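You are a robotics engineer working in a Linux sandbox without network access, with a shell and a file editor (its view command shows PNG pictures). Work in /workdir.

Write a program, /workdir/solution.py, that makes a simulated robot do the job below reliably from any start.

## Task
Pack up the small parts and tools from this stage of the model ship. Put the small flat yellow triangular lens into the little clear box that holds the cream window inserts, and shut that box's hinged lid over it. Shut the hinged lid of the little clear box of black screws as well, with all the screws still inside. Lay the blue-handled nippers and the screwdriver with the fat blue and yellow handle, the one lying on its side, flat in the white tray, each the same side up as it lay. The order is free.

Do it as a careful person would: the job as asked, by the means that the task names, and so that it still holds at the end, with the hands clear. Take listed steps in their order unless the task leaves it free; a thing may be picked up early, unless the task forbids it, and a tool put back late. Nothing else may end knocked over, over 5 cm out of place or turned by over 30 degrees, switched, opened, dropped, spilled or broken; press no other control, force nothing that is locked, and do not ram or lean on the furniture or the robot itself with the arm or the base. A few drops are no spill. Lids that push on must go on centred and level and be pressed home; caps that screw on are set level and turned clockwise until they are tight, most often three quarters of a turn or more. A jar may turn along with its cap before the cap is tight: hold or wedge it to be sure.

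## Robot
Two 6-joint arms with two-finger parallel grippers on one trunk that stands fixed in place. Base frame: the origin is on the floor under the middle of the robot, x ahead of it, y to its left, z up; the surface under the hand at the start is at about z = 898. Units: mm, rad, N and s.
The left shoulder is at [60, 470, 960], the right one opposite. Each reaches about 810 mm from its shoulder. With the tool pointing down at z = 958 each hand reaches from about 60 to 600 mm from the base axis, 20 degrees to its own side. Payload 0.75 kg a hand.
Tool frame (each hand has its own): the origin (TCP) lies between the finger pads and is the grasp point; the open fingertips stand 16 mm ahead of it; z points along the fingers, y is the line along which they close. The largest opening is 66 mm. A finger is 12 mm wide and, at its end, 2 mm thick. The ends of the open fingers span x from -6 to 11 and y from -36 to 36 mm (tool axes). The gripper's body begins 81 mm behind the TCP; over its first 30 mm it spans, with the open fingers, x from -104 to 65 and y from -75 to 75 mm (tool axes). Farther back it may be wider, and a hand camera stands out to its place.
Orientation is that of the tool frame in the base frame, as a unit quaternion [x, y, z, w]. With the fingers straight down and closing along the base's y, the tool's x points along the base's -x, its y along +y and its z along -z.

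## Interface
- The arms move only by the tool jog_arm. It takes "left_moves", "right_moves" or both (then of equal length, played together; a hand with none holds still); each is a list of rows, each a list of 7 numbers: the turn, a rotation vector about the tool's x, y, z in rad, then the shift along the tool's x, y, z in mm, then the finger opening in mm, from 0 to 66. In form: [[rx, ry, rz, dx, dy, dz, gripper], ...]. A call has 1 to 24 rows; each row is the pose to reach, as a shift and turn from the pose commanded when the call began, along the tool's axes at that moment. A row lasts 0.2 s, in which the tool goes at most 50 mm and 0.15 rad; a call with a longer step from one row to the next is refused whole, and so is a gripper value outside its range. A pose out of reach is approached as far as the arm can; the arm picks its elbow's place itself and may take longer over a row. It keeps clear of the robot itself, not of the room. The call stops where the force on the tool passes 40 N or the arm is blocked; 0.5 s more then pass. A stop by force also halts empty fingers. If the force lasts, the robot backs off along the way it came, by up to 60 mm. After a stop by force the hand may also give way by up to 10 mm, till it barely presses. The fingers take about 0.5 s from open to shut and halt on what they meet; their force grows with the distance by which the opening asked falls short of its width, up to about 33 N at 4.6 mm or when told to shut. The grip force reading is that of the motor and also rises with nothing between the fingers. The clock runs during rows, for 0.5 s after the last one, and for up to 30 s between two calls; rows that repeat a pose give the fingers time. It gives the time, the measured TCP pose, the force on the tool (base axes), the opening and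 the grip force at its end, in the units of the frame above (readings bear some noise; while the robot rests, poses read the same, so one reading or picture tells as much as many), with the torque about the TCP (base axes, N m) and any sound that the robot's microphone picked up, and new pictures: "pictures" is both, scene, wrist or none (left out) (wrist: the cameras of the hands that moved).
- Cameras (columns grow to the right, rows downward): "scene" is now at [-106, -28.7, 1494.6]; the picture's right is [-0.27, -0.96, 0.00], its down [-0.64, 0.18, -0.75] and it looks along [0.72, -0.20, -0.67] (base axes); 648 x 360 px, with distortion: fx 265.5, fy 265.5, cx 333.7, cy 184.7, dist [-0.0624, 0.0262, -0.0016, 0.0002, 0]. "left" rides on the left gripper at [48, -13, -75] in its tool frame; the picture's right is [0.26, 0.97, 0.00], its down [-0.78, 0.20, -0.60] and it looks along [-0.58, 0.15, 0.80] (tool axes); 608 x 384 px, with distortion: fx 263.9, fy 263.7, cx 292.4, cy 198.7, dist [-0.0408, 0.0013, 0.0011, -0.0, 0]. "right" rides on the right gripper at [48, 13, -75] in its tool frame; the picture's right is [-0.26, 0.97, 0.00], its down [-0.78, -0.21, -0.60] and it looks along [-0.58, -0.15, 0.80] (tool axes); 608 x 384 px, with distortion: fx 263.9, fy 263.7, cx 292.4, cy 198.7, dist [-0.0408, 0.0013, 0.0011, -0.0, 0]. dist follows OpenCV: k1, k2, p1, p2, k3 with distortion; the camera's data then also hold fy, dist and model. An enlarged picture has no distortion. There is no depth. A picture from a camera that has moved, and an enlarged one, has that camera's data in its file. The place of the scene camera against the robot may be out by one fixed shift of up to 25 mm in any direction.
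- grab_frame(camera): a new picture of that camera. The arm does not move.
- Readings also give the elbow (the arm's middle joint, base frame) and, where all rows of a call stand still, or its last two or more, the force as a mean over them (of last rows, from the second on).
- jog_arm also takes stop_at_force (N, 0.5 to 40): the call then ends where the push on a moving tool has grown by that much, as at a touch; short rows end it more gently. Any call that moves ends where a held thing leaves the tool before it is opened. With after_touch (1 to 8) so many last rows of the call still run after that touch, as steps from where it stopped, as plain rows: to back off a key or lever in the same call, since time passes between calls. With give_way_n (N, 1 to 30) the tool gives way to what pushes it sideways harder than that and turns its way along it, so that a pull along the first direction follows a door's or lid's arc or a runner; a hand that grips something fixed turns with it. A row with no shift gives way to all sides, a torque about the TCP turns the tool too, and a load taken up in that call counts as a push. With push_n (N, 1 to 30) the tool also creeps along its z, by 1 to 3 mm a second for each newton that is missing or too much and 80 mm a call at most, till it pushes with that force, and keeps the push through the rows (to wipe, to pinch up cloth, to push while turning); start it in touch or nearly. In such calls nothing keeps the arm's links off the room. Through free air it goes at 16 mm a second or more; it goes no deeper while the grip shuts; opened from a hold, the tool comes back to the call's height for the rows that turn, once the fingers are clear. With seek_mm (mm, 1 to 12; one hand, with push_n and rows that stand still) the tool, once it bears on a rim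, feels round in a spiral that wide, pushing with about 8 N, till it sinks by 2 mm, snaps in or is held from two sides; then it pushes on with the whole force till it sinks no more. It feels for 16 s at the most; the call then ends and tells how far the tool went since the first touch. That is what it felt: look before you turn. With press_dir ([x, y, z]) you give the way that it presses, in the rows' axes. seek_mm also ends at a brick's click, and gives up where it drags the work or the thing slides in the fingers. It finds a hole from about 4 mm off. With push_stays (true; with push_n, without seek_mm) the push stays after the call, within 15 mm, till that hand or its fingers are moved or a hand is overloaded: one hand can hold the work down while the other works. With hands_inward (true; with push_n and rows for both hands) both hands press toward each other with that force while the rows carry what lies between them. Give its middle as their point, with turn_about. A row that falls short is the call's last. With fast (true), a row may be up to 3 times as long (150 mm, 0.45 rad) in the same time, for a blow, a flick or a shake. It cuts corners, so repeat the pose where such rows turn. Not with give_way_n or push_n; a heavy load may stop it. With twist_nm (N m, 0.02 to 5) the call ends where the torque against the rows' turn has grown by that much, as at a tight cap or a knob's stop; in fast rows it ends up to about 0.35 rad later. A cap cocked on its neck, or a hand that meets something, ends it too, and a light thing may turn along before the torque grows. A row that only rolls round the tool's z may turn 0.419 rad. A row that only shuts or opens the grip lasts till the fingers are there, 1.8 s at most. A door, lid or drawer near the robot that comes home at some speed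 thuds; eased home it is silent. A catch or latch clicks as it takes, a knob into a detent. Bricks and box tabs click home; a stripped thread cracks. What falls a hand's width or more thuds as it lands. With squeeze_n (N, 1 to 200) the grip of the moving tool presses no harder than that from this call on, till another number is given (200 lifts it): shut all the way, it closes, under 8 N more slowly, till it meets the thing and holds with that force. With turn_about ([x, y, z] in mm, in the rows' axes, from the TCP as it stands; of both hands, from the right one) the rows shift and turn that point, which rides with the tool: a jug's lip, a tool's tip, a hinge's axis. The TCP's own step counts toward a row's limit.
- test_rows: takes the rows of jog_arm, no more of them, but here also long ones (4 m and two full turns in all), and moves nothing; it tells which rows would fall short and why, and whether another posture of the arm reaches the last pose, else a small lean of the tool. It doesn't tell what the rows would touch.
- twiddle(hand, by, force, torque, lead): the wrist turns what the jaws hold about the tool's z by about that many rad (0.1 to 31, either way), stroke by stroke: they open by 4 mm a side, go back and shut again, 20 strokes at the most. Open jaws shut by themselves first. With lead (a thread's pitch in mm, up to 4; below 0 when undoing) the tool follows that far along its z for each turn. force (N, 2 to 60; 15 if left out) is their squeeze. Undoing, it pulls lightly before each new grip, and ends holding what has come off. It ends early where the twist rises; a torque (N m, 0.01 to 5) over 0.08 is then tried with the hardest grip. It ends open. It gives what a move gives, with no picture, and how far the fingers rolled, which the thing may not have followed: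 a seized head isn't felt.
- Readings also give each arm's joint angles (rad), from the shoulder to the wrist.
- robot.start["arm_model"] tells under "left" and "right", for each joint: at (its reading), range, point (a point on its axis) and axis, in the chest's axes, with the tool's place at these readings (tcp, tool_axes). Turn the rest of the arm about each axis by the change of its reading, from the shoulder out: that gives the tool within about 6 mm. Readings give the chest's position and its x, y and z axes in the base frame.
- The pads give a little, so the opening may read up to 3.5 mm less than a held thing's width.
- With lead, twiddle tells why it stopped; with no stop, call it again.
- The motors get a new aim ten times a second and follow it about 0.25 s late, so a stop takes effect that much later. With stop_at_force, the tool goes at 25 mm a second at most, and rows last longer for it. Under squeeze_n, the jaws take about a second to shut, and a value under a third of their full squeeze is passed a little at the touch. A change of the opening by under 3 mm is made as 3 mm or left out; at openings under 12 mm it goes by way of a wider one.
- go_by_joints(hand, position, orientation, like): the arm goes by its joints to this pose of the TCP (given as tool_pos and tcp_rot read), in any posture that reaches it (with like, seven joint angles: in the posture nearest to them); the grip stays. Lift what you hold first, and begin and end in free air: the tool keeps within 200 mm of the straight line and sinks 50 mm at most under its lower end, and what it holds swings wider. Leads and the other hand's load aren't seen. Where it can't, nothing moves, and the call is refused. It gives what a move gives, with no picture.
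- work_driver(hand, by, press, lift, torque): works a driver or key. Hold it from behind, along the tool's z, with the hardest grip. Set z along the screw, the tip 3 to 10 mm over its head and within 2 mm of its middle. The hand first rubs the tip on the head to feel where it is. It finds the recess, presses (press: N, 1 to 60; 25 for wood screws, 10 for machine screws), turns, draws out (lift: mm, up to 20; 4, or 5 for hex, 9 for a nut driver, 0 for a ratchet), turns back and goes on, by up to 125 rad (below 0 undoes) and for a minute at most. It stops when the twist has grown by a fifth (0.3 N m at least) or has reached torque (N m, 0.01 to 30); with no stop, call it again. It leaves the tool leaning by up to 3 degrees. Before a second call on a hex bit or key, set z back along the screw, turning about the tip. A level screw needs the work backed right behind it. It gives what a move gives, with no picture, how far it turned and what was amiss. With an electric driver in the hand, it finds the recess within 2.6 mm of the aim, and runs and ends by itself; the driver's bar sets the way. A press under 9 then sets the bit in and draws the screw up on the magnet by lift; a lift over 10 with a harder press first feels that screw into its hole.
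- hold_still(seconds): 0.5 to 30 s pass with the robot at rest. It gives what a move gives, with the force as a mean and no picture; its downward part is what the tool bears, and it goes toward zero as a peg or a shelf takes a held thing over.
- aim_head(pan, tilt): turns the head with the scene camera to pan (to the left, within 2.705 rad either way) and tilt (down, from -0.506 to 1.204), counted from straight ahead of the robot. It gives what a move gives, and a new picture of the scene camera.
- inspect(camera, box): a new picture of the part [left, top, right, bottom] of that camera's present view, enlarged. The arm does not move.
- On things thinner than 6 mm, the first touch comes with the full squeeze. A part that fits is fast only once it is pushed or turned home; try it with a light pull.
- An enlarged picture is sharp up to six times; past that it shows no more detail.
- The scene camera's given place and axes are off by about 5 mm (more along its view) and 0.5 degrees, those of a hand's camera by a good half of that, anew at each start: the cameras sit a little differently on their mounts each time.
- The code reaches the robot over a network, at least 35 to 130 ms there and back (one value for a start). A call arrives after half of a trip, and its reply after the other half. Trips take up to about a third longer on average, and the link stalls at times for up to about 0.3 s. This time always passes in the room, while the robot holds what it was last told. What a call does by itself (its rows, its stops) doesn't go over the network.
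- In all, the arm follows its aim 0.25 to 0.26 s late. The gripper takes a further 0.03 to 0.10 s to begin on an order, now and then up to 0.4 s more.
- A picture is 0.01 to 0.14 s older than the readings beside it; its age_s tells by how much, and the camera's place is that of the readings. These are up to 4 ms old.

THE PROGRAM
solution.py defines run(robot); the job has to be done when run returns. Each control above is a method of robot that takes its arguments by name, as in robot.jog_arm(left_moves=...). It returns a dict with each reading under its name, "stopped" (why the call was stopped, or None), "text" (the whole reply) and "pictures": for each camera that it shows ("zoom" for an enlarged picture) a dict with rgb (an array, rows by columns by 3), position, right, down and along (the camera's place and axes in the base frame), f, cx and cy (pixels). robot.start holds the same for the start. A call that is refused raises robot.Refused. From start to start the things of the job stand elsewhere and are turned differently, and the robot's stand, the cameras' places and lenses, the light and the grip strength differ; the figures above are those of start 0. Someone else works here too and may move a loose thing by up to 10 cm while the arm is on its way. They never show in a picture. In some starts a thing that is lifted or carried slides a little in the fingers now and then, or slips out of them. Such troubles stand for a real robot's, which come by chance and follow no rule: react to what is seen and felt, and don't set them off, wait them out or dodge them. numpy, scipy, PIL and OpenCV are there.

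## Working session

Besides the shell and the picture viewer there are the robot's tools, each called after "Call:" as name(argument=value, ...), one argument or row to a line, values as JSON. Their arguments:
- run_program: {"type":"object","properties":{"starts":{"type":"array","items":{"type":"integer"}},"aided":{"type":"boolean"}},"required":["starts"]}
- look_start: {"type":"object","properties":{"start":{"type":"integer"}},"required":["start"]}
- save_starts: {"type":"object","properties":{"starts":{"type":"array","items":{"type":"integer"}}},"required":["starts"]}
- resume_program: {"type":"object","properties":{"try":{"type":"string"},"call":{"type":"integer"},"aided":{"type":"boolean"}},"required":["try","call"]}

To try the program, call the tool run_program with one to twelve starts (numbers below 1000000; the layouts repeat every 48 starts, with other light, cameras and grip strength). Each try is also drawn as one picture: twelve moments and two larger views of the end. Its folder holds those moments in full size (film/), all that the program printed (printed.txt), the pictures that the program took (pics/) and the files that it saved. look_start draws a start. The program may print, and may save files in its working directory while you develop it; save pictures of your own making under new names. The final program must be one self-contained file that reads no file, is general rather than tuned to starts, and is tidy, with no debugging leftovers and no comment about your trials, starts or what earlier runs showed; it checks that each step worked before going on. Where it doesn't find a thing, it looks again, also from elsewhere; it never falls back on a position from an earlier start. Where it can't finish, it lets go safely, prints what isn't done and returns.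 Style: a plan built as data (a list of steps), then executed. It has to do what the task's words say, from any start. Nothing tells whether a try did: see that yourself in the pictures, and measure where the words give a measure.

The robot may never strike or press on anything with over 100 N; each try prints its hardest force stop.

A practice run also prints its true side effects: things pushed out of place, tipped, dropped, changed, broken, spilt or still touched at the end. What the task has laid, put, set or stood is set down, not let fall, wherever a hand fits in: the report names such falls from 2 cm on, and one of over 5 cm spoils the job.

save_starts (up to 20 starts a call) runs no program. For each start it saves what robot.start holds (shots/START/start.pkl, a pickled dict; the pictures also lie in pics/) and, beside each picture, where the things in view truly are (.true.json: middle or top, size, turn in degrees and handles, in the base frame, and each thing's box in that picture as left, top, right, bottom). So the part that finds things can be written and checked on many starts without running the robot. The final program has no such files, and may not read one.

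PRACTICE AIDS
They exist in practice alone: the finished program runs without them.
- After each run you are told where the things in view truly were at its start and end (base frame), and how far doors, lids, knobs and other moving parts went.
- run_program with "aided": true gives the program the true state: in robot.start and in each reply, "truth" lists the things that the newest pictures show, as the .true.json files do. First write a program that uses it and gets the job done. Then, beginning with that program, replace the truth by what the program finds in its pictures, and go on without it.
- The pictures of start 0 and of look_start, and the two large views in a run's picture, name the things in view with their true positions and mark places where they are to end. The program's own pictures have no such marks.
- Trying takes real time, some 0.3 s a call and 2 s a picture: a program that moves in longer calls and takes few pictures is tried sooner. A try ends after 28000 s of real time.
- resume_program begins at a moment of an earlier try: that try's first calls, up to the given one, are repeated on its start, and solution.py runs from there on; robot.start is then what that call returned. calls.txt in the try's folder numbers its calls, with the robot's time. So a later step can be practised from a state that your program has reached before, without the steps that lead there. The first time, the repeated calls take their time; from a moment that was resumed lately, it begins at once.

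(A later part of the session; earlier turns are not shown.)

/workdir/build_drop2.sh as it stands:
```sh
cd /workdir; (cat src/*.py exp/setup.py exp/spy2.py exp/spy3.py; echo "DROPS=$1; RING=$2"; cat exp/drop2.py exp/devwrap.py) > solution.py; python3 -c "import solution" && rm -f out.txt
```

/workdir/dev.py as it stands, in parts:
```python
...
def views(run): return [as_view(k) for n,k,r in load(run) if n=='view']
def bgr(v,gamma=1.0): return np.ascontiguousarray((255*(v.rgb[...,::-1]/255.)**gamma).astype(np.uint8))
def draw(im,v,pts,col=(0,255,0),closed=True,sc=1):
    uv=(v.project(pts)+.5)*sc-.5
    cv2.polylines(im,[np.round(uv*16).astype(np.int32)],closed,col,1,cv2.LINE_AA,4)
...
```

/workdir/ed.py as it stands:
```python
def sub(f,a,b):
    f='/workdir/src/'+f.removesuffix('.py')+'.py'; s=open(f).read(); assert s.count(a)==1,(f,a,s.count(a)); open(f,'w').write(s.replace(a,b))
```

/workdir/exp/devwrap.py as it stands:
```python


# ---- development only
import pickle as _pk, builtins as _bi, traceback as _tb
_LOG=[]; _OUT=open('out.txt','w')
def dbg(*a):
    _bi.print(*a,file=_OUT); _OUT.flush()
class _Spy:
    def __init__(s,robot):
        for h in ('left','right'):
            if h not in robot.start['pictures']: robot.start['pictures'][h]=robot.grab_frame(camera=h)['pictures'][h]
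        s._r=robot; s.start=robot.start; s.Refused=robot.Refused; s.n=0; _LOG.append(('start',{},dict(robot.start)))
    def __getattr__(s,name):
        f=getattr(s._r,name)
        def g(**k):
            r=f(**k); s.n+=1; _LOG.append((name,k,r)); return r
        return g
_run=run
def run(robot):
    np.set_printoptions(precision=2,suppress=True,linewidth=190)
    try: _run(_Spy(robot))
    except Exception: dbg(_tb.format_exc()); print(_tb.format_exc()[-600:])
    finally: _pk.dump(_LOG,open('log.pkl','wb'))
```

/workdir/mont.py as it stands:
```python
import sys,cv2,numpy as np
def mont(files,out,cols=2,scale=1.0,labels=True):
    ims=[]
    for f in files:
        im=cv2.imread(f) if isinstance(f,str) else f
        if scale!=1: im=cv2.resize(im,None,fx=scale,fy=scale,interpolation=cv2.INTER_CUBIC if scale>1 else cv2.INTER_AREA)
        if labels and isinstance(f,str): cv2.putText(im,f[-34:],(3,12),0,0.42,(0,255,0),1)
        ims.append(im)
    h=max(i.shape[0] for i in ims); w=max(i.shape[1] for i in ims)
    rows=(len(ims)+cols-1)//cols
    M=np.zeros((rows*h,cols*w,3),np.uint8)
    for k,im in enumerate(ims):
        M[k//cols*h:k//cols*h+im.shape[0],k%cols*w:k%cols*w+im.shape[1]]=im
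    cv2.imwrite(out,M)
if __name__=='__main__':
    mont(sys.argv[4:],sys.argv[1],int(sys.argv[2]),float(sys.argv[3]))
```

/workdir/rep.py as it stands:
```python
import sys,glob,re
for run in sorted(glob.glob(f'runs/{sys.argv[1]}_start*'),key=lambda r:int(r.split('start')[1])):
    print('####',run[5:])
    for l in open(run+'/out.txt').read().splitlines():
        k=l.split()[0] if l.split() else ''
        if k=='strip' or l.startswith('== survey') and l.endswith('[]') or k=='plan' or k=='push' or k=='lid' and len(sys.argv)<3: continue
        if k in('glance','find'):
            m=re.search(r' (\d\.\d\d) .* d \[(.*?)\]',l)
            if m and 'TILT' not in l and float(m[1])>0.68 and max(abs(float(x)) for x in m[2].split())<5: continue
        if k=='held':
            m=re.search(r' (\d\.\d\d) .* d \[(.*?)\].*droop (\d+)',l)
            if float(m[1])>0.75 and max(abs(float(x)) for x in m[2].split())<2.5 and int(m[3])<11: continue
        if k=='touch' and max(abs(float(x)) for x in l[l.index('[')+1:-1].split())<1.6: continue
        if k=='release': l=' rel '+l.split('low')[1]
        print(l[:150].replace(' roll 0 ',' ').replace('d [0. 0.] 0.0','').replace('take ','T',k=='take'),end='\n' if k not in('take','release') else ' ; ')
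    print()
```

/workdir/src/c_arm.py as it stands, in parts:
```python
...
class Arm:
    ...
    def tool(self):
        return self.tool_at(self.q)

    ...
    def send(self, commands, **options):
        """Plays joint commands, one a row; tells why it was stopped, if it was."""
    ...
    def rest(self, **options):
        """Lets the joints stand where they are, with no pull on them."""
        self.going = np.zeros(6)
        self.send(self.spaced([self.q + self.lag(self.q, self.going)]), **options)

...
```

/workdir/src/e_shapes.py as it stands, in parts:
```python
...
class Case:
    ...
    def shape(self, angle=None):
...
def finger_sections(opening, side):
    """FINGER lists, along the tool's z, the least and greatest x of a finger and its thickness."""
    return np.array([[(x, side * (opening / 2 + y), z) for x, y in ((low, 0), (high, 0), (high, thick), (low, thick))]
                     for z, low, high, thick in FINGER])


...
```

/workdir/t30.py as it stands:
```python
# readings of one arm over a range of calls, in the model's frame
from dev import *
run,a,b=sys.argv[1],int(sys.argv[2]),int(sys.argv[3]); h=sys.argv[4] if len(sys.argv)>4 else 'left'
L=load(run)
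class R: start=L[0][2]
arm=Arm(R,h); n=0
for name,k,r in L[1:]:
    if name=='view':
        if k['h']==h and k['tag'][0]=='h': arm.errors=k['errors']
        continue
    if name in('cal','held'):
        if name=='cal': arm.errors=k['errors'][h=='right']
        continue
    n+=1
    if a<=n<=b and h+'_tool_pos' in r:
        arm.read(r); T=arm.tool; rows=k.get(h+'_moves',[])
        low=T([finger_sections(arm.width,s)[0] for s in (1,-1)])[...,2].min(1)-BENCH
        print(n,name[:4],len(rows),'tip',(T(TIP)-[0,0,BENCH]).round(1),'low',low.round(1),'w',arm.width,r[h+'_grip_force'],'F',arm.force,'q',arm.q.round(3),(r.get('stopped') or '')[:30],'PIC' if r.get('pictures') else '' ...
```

View /workdir/v/a.png

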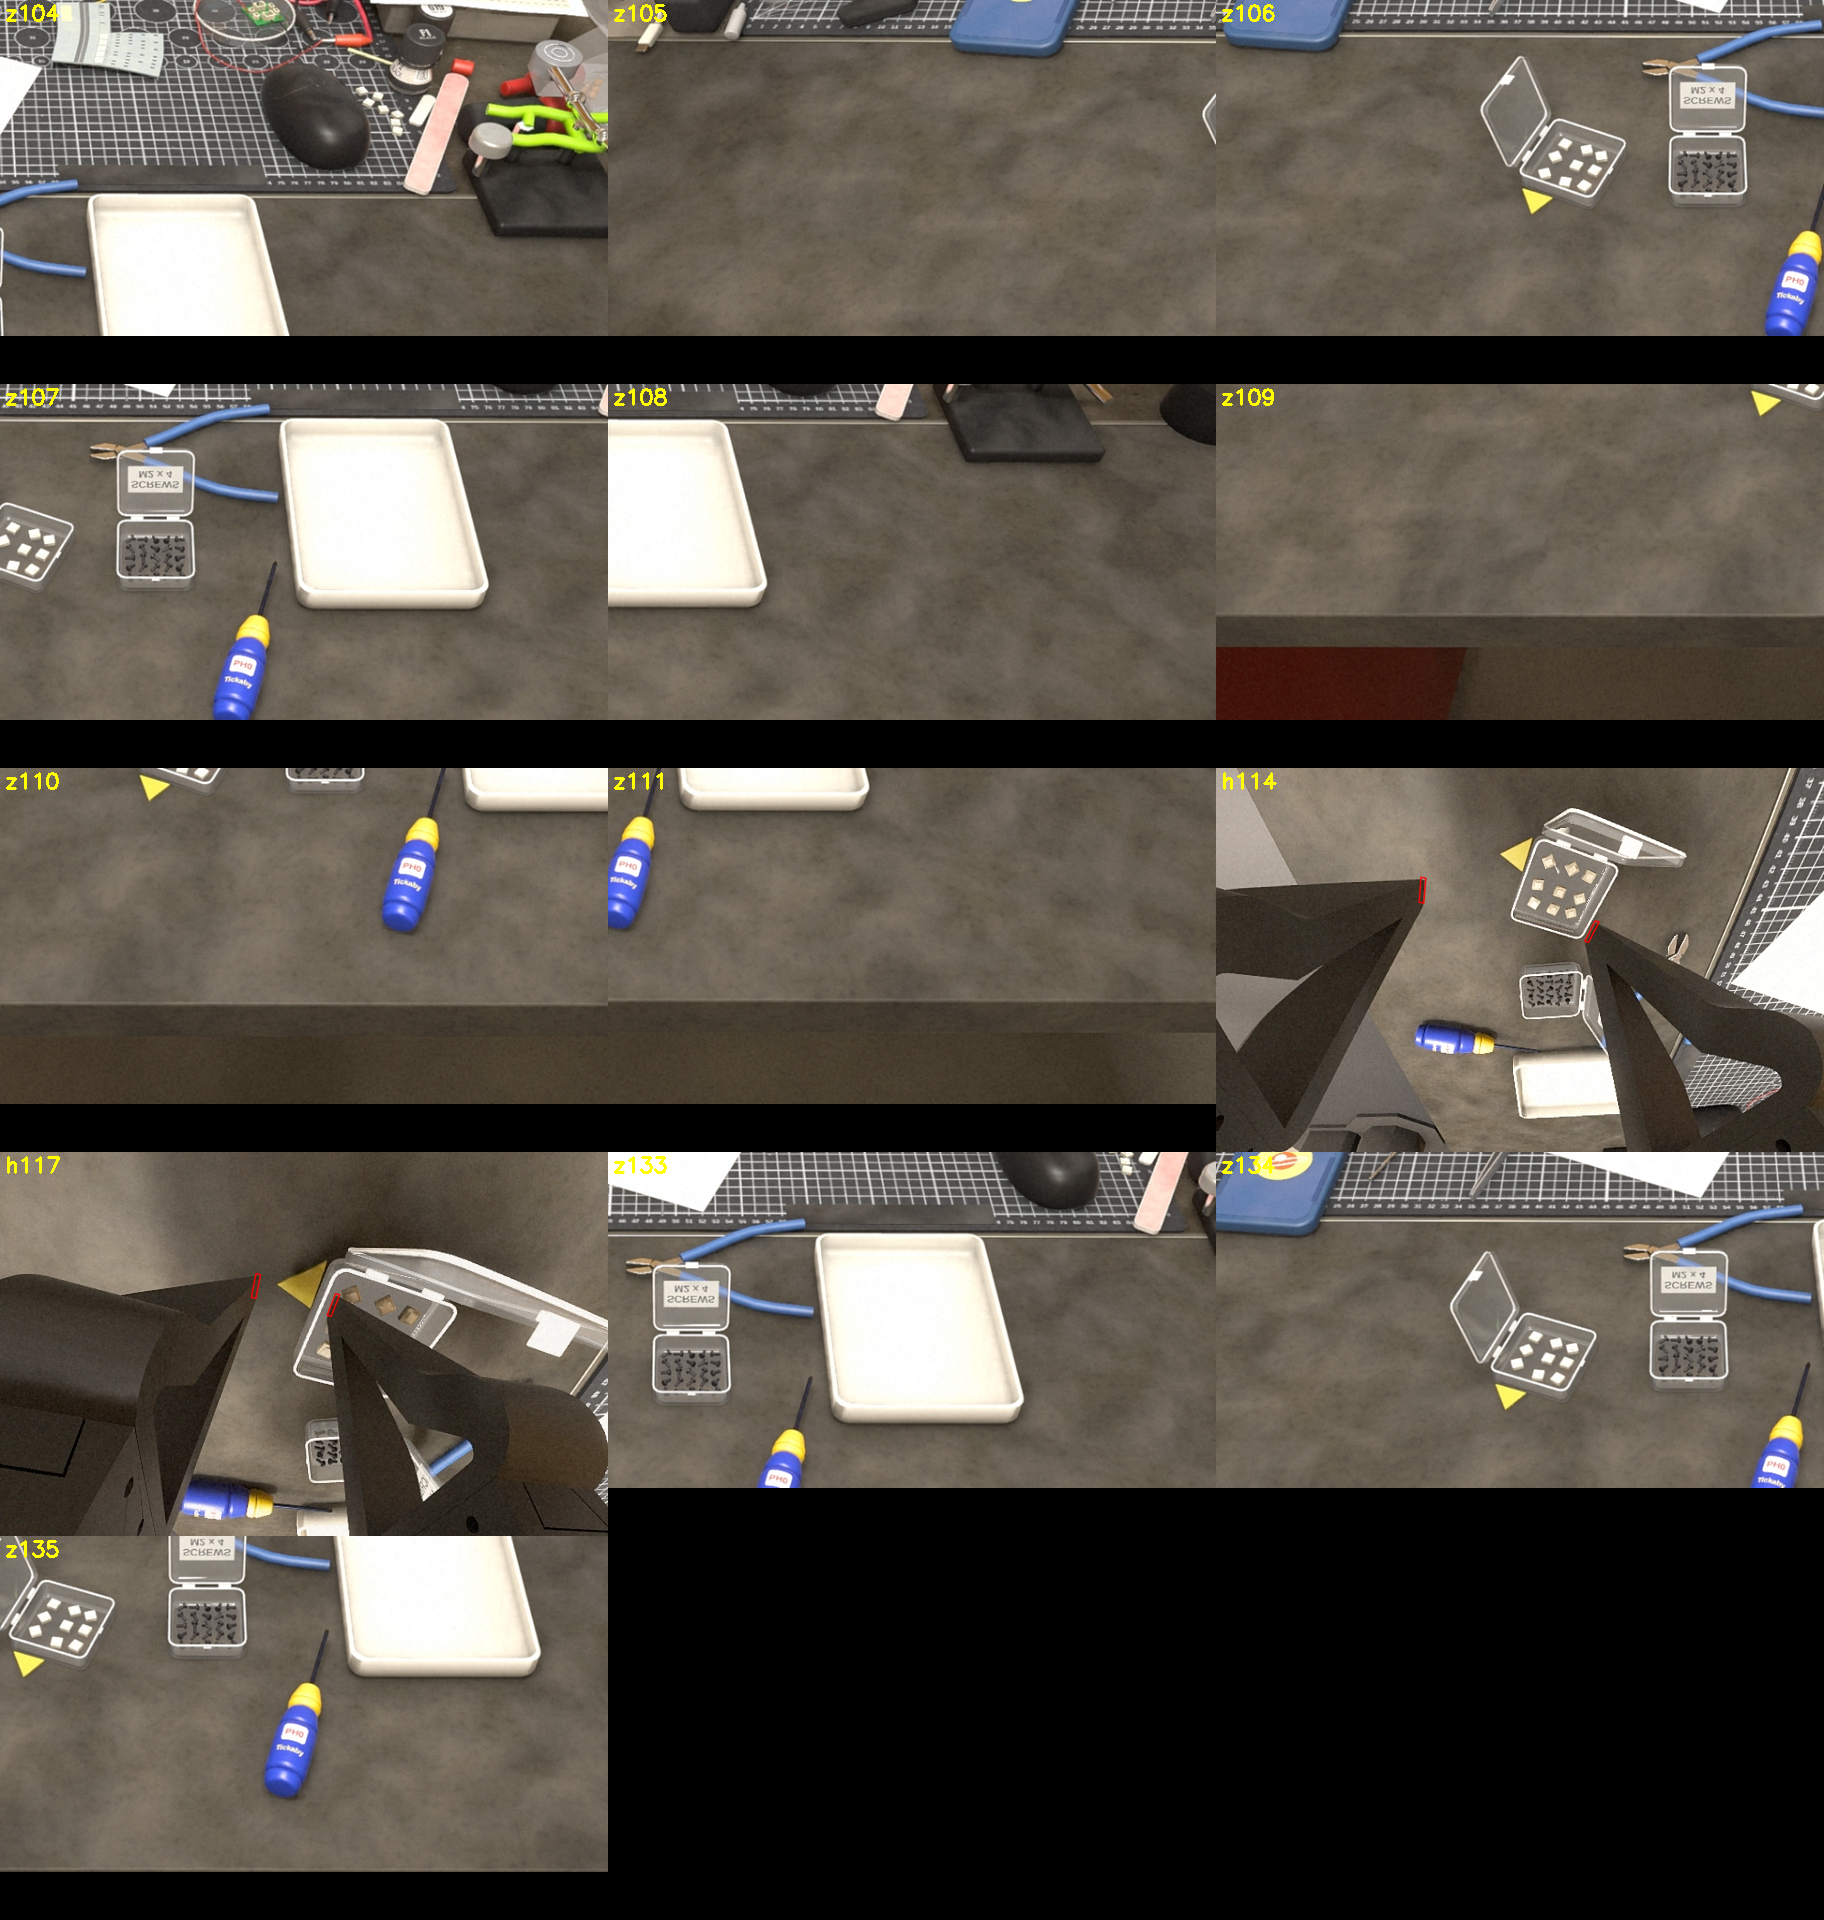

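```bash
cd /workdir && cat > t37.py <<'E'
# chosen views of a run, with tip marks: t37.py RUN tag tag ... (or a-b for the hand views in a range)
from dev import *
ims=[]
for arg in sys.argv[1:]:
    if 'start' in arg: V=views(arg); continue
    if '-' in arg: a,b=map(int,arg.split('-')); W=[v for v in V if v.tag[0]=='h' and a<=int(v.tag[1:])<=b]
    else: W=[v for v in V if v.tag==arg]
    for v in W:
        im=bgr(v,0.8)
        if v.tag[0]=='h':
            for s in (1,-1): draw(im,v,v.tool(finger_sections(v.w,s)[0]),(0,0,255))
        im=cv2.resize(im,(608,int(608*im.shape[0]/im.shape[1])))
        im=cv2.copyMakeBorder(im,0,384-im.shape[0],0,0,0) if im.shape[0]<384 else im[:384]
        cv2.putText(im,v.tag,(5,20),0,0.7,(0,255,255),2); ims.append(im)
while len(ims)%3: ims.append(ims[0]*0)
cv2.imwrite('v/a.png',np.vstack([np.hstack(ims[i:i+3]) for i in range(0,len(ims),3)]))
E
python3 t37.py 021_start104 108-112 021_start96 147-166 166-200; grep -n "strip\|glance\|SHOVE" runs/021_start104/out.txt | head -12 | cut -c1-150; python3 t30.py 021_start96 150 162 | cut -c1-150;  python3 t30.py 021_start96 172 182 | cut -c1-150
```

```text
7:strip [-201.7    73.82]
10: glance low lens 20 0.99 [407.5  75.1   0. ] 141 d [-0.7 -0.1] 131.2   
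11: glance low lens 20 0.96 [407.5  75.1   0. ] 142 d [-0.  -0.1] 0.9   
21: glance low lens 20 0.88 [549.4 199.7   0. ] 133 d [-0.5 -0. ] -0.6   
25:SHOVE 111 yellow lens
30: glance low lens 20 0.88 [549.6 199.7   0. ] -96 d [-0.3  0. ] 130.4   
34:SHOVE 119 yellow lens
39: glance low lens 20 0.88 [549.4 199.8   0. ] 133 d [-0.5  0. ] -0.6   
43:SHOVE 127 yellow lens
48: glance low lens 20 0.89 [549.3 199.9   0. ] 133 d [-0.5  0.2] -0.2   
52:SHOVE 135 yellow lens
57: glance low lens 20 0.89 [549.4 199.9   0. ] -96 d [-0.3  0.2] 130.6   
150 jog_ 1 tip [387.   51.5  82.4] low [80.2 80.5] w 65.8 0.1 F [  9.4 -16.2   3.8] q [-1.06  0.77  0.82  0.42  1.53  1.63]  
151 jog_ 1 tip [386.9  51.6  82.3] low [80.1 80.4] w 65.8 0.0 F [  8.8 -15.4   3.5] q [-1.06  0.77  0.82  0.42  1.53  1.63]  PIC
152 jog_ 5 tip [418.7  61.2  16.5] low [14.4 14.5] w 31.4 0.0 F [ 1.5 -3.   5.1] q [-1.    0.83  0.94  0.43  1.34  1.62]  
153 jog_ 1 tip [418.8  61.4  15.6] low [13.5 13.6] w 28.3 0.1 F [-3.8  5.8 -4.7] q [-1.    0.83  0.94  0.43  1.33  1.62]  
154 jog_ 1 tip [418.9  61.3  15.8] low [13.7 13.8] w 28.3 0.0 F [-2.7  4.6 -4.7] q [-1.    0.83  0.94  0.43  1.33  1.62]  PIC
155 jog_ 2 tip [422.4  63.2   6.6] low [4.6 4.6] w 28.3 0.1 F [-0.6 -0.3  4.5] q [-0.99  0.84  0.95  0.43  1.31  1.61]  
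156 jog_ 2 tip [423.6  63.5   2.4] low [0.5 0.4] w 28.4 0.6 F [-0.1 -4.5  9.3] q [-0.99  0.84  0.96  0.43  1.3   1.6 ]  
157 jog_ 1 tip [423.7  63.4   2.4] low [0.5 0.4] w 28.6 0.7 F [ 0.9 -6.1 10.1] q [-0.99  0.84  0.96  0.43  1.3   1.6 ]  
158 jog_ 3 tip [424.4  64.3   2.4] low [0.4 0.3] w 0.0 13.1 F [-9.6 11.6  3.9] q [-0.99  0.84  0.96  0.44  1.3   1.6 ]  
159 jog_ 4 tip [424.6  64.2   2.4] low [0.4 0.3] w 0.0 13.2 F [-8.9 11.4  4.4] q [-0.99  0.84  0.96  0.43  1.3   1.6 ]  
160 jog_ 7 tip [389.2  50.3  85.3] low [83.3 83.3] w 0.0 12.8 F [ 1.5  0.  -7.9] q [-1.06  0.77  0.8   0.42  1.54  1.64]  
161 jog_ 20 tip [276.9 284.  152. ] low [151.7 151.5] w 0.0 12.6 F [  8.5 -10.7   3.5] q [-0.81 -0.01  1.59  0.16  1.62  0.18]  
162 jog_ 13 tip [207.3 429.4 198.1] low [198.1 198.1] w 0.0 12.6 F [ 8.5 -3.8  5.4] q [-0.23 -0.43  1.75 -0.01  1.86 -0.31]  
172 jog_ 1 tip [431.1  73.1  14. ] low [12.3 12.3] w 32.6 0.0 F [-4.   5.5 -3.5] q [-0.88  0.69  1.16  0.21  1.05  2.37]  
173 jog_ 1 tip [431.2  73.   14.1] low [12.5 12.4] w 32.6 0.0 F [-4.3  4.6 -3.4] q [-0.88  0.69  1.16  0.21  1.05  2.37]  PIC
174 jog_ 2 tip [434.   71.9   6. ] low [4.4 4.4] w 32.6 0.1 F [ 0.6 -2.5  5.6] q [-0.88  0.7   1.16  0.21  1.03  2.4 ]  
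175 jog_ 1 tip [431.9  72.    3.1] low [1.4 1.5] w 32.6 0.0 F [ 12.8 -16.2  -1.3] q [-0.88  0.7   1.18  0.21  1.02  2.39]  
176 jog_ 1 tip [432.1  71.9   3.6] low [1.9 2. ] w 32.6 0.1 F [-3.5  4.4 -4.9] q [-0.88  0.7   1.17  0.21  1.02  2.38]  
177 jog_ 1 tip [434.6  70.7   8.1] low [6.4 6.3] w 32.6 0.0 F [-6.   6.5 -5.2] q [-0.88  0.7   1.16  0.21  1.03  2.38]  
178 jog_ 1 tip [433.5  70.4   7.3] low [5.7 5.6] w 32.6 0.1 F [ 1.  -1.1  5.5] q [-0.88  0.7   1.16  0.21  1.03  2.4 ]  
179 jog_ 2 tip [434.   70.2   2.3] low [0.7 0.6] w 32.8 0.0 F [-0.2 -3.1 10. ] q [-0.88  0.71  1.17  0.21  1.02  2.39]  
180 jog_ 1 tip [435.7  69.8   2.4] low [0.8 0.6] w 32.6 0.2 F [-12.5  15.7   1.5] q [-0.88  0.71  1.16  0.22  1.01  2.38]  
181 jog_ 1 tip [436.2  69.2   2.3] low [0.7 0.6] w 32.9 0.3 F [ 3.7 -7.1 11.9] q [-0.88  0.71  1.17  0.21  1.01  2.39]  
182 jog_ 2 tip [436.2  69.4   2.3] low [0.7 0.6] w 32.6 0.2 F [ 2.2 -3.5 12.9] q [-0.88  0.71  1.17  0.22  1.01  2.38]  
```

View /workdir/v/a.png

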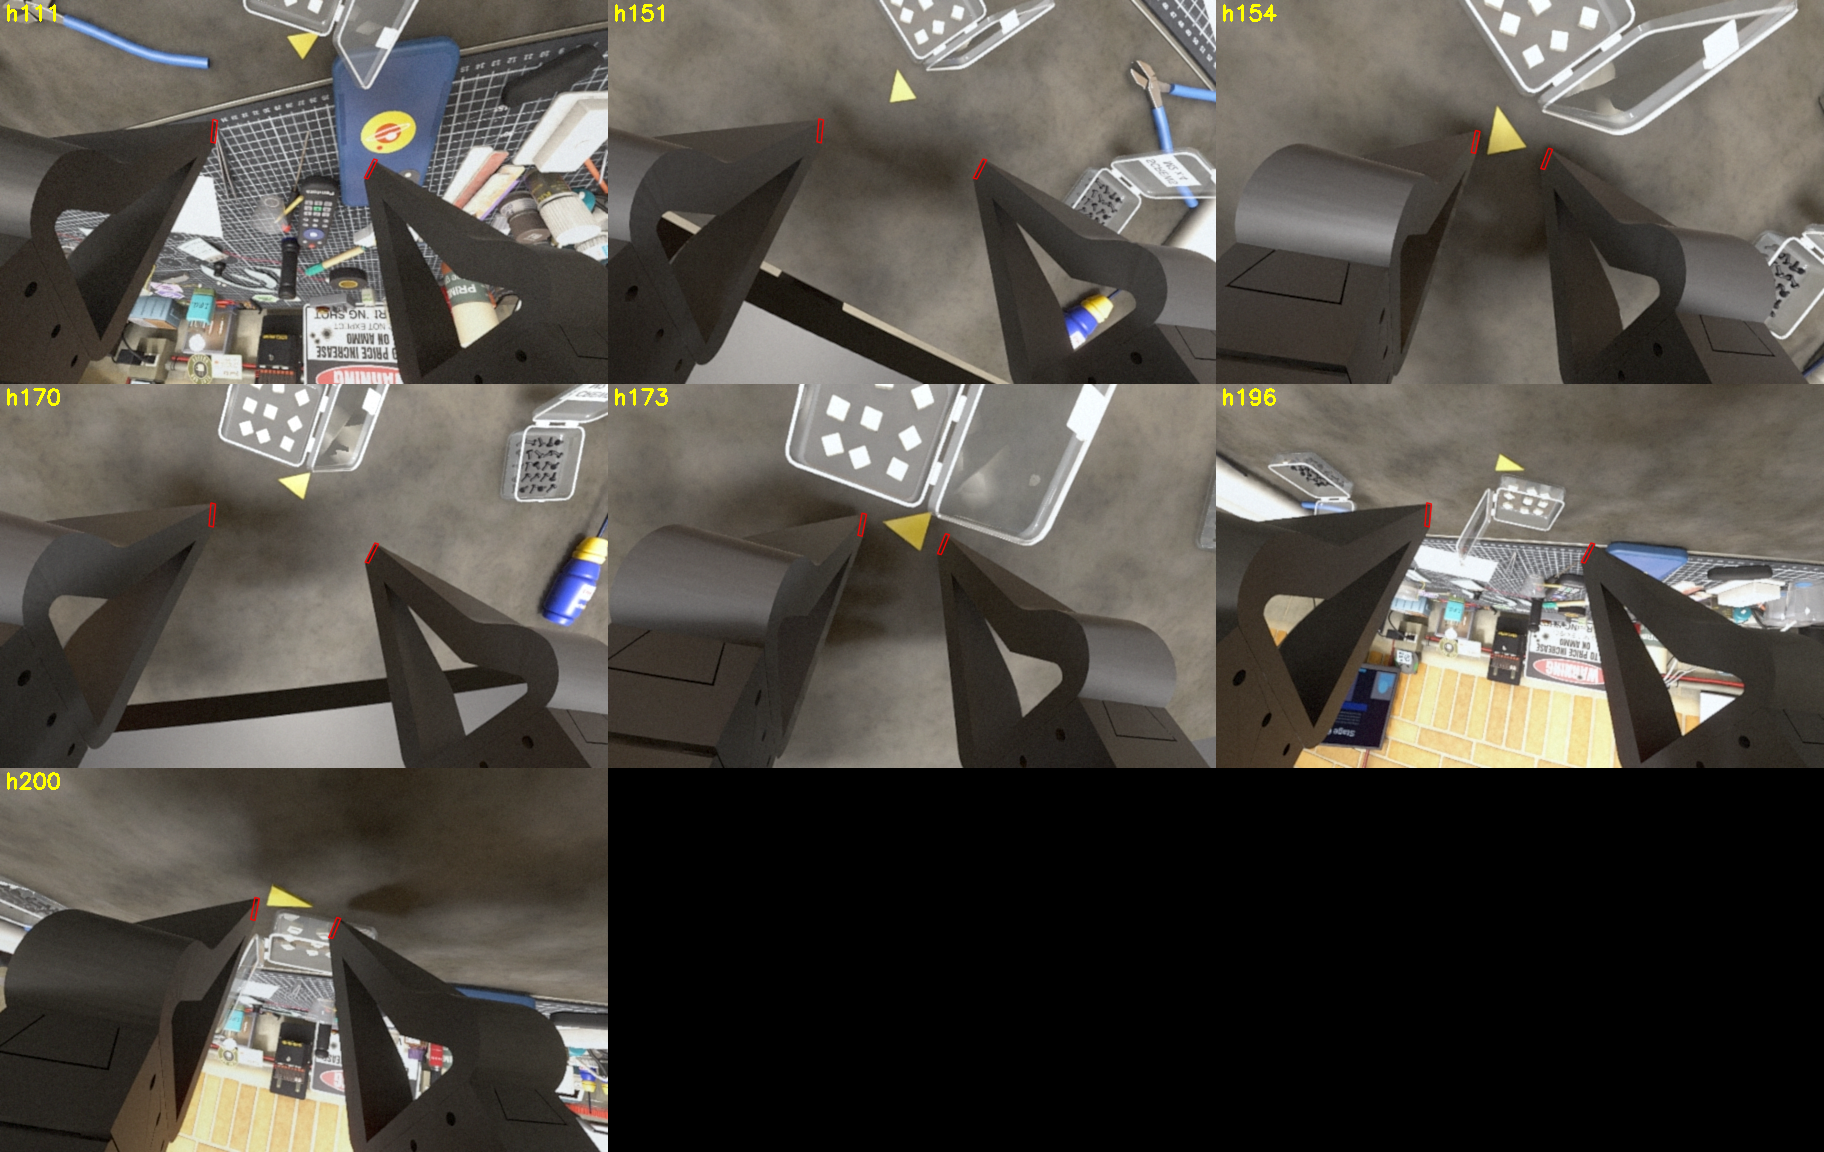

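```bash
cd /workdir && cp -r src src_021 && cat ed.py
python3 - <<'E'
from ed import sub
sub('j_carry','''    arm.send([arm.command] * 4)
    load = Load''','''    arm.send([arm.command] * 4)
    if arm.width > pick.grasp.width + 3:    # a finger sticks to the ground that it bears on
        arm.rest()
        arm.send([arm.command] * 4)
    load = Load''')
E
sh build_drop2.sh 0 "(0,1)"; cat exp/drop2.py; sed -n 68,73p runs/021_start111/calls.txt | cut -c1-100
```

```text
def sub(f,a,b):
    f='/workdir/src/'+f.removesuffix('.py')+'.py'; s=open(f).read(); assert s.count(a)==1,(f,a,s.count(a)); open(f,'w').write(s.replace(a,b))
def _wrap5():
    global plan
    go,cal,pl=Arm.go,Cell.calibrate,plan
    st=dict(cell=None,done=0)
    def c(s):
        st['cell']=s; cal(s); st['rng']=np.random.default_rng(int(abs(s.tray.pose.p[0])*1000))
    def g(s,poses,speed=150.,within=None):
        cell=st['cell']; l=cell.load; r=st.get('rng')
        go(s,poses,speed,within)
        if l and within==4 and st['done']<DROPS and cell.floor(s.tool(TIP)):
            st['done']+=1; b=cell.window_box; ob=cell.obstacles(l.thing)
            for i in range(50):
                loc=about('z',r.choice([0,np.pi,-np.pi/2,np.pi/2]))@np.array([r.uniform(*RING),r.uniform(-18,18),0])
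                P=s.tool.shifted((b.pose(loc)-s.tool(l.skin).mean(0))*[1,1,0])
                if l.gap(P,ob)>4 and s.strain([P])<np.inf: break
            go(s,[P],80,1.5); s.grip(s.width+10); s.grip(0.)
            dbg('DROP',cell.robot.n,loc.round())
            raise Trouble('DROP')
    def plan(cell): return pl(cell)[1:3]
    Arm.go,Cell.calibrate=g,c
_wrap5()
68 120.3 s jog_arm
69 121.1 s jog_arm
70 121.9 s jog_arm
71 126.5 s jog_arm
72 160.2 s jog_arm
73 161.1 s jog_arm
```

Call:
run_program(
  starts=[111],
)

```text
start 111: the program ran to its end; ended at 261 s after 137 calls; force stops 0; side effects: none; picture: runs/022_start111/film.png
truly, at the start (base frame, mm): yellow lens middle [232.0, 155.0, 898.0], turned -40.0 degrees; window box middle [428.0, 136.0, 905.0], turned 0.0 degrees; window box lid middle [428.0, 174.0, 939.0], turned to 105.0 degrees (shut 0.0, open 150.0); screw box lid middle [427.0, -10.0, 938.0], turned to 105.0 degrees (shut 0.0, open 178.0); sprue nippers middle [482.0, -9.0, 901.0], turned -94.0 degrees; parts tray top [430.0, -160.0, 900.0], turned 0.0 degrees; cross-head screwdriver middle [321.0, -70.0, 910.0], turned -17.0 degrees; window insert middle [414.0, 151.0, 903.0], turned 132.0 degrees; screw box middle [390.0, -10.0, 905.0], turned -90.0 degrees; window insert middle [413.0, 135.0, 903.0], turned 103.0 degrees; window insert middle [415.0, 122.0, 903.0], turned 167.0 degrees; window insert middle [430.0, 151.0, 903.0], turned 138.0 degrees; window insert middle [428.0, 134.0, 903.0], turned 88.0 degrees; window insert middle [429.0, 122.0, 903.0], turned 174.0 degrees; window insert middle [443.0, 150.0, 903.0], turned 173.0 degrees; window insert middle [443.0, 134.0, 903.0], turned 127.0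 degrees
truly, at the end (base frame, mm): yellow lens middle [435.0, 132.0, 905.0], turned -42.0 degrees; window box middle [429.0, 133.0, 905.0], turned 0.0 degrees; window box lid middle [429.0, 134.0, 916.0], turned to -0.0 degrees (shut 0.0, open 150.0); screw box lid middle [427.0, -10.0, 938.0], turned to 105.0 degrees (shut 0.0, open 178.0); sprue nippers middle [482.0, -9.0, 901.0], turned -94.0 degrees; parts tray top [430.0, -160.0, 900.0], turned 0.0 degrees; cross-head screwdriver middle [321.0, -70.0, 910.0], turned -17.0 degrees; port frame screw middle [254.0, -636.0, 913.0], turned to 0.0 degrees (shut 0.0, open 3240.0); metal ship frame middle [335.0, -680.0, 903.0], turned -90.0 degrees; starboard frame screw middle [254.0, -724.0, 913.0], turned to 0.0 degrees (shut 0.0, open 3240.0); model holder stand middle [560.0, -442.0, 930.0], turned -90.0 degrees; bridge deck middle [348.0, 713.0, 907.0], turned -90.0 degrees; black pigment tub middle [534.0, -589.0, 922.0], turned -90.0 degrees; parts tray middle [430.0, -160.0, 907.0], turned 0.0 degrees; pipette middle [543.0, 508.0, 905.0], turned 8.0 degrees; cable clip middle [557.0, 405.0, 906.0], turned -62.0 degrees
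truly, parts that move: window box lid turns from 0 (shut) to 150 (open) degrees: 105 at the start, -0 to 105 on the way, -0 at the end; screw box lid turns from 0 (shut) to 178 (open) degrees: 105 at the start, 105 to 105 on the way, 105 at the end; nipper handle turns from 0 (shut) to 16 (open) degrees: -0 at the start, -0 to -0 on the way, -0 at the end; tweezers leg turns from 0 (shut) to 5 (open) degrees: -0 at the start, -0 to -0 on the way, -0 at the end; work light key slides from 0 (shut) to 1 (open) mm: -0 at the start, -0 to -0 on the way, -0 at the end; port frame screw turns from 0 (shut) to 3240 (open) degrees: 0 at the start, 0 to 0 on the way, 0 at the end; starboard frame screw turns from 0 (shut) to 3240 (open) degrees: 0 at the start, 0 to 0 on the way, 0 at the end
```

```bash
cd /workdir && python3 rep.py 022; python3 t30.py 022_start111 78 90 | cut -c1-120
```

```text
#### 022_start111
T71 yellow lens left lean 0 flip 0 [-4. -0.  1.] ;  held 88 0.59 w 15.6 d [0. 0. 0.] [0. 0. 0.] droop 0
 held 91 0.36 w 15.6 d [0. 0. 0.] [0. 0. 0.] droop 0
 held 94 0.28 w 15.6 d [0. 0. 0.] [0. 0. 0.] droop 0
 rel  8.2 ; 
78 jog_ 2 tip [226.9 151.4   4.5] low [4.5 4.5] w 29.1 0.1 F [ 1.1 -1.8  5.8] q [-1.09  0.32  1.71  0.04  1.15  0.4 ]  
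79 jog_ 2 tip [227.5 151.2  -0.9] low [-0.9 -1. ] w 29.1 0.1 F [ 0.8 -2.6  5.3] q [-1.08  0.33  1.72  0.04  1.13  0.4 ] 
80 jog_ 1 tip [227.1 151.3  -1.1] low [-1.1 -1.1] w 29.1 0.7 F [  3.6 -10.4  -1.2] q [-1.08  0.32  1.73  0.03  1.13  0.4
81 jog_ 1 tip [227.1 151.3  -1. ] low [-0.9 -1. ] w 29.1 0.1 F [ 3.  -0.7 12.1] q [-1.08  0.32  1.73  0.03  1.13  0.41] 
82 jog_ 3 tip [228.  151.3  -1. ] low [-0.9 -1.1] w 24.9 14.9 F [2.8 1.4 9.9] q [-1.08  0.32  1.73  0.04  1.12  0.41]  
83 jog_ 4 tip [228.  151.3  -1. ] low [-0.9 -1.1] w 24.7 15.3 F [ 1.2  1.6 11.3] q [-1.08  0.32  1.73  0.04  1.12  0.41]
84 jog_ 1 tip [226.1 151.2  -0.9] low [-0.9 -0.9] w 21.3 10.7 F [-2.4  0.7  2.4] q [-1.08  0.32  1.73  0.03  1.13  0.41]
85 jog_ 4 tip [225.  150.9  -1. ] low [-1. -1.] w 19.2 13.6 F [-3.  -1.2  4.8] q [-1.09  0.32  1.73  0.03  1.13  0.42]  
86 jog_ 4 tip [226.3 151.3  31. ] low [31. 31.] w 15.6 14.4 F [-0.4  0.  -8.3] q [-1.08  0.28  1.66  0.03  1.23  0.4 ]  
87 jog_ 1 tip [226.6 150.4  32.2] low [32.2 32.2] w 15.6 14.4 F [-0.3 -1.8  0.6] q [-1.08  0.28  1.66  0.03  1.23  0.4 ]
88 jog_ 1 tip [226.6 150.3  32.3] low [32.3 32.3] w 15.6 13.8 F [-0.7  0.5 -1.9] q [-1.08  0.28  1.66  0.03  1.23  0.4 ]
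89 jog_ 12 tip [427.4 130.7  29.9] low [30.  29.9] w 15.6 14.8 F [-14.7  13.8  -3.7] q [-0.75  0.75  0.96  0.03  1.47  0
90 jog_ 1 tip [428.2 130.6  28.5] low [28.6 28.5] w 15.6 14.1 F [ 12.8 -12.1   2.9] q [-0.75  0.75  0.96  0.03  1.46  0.
```

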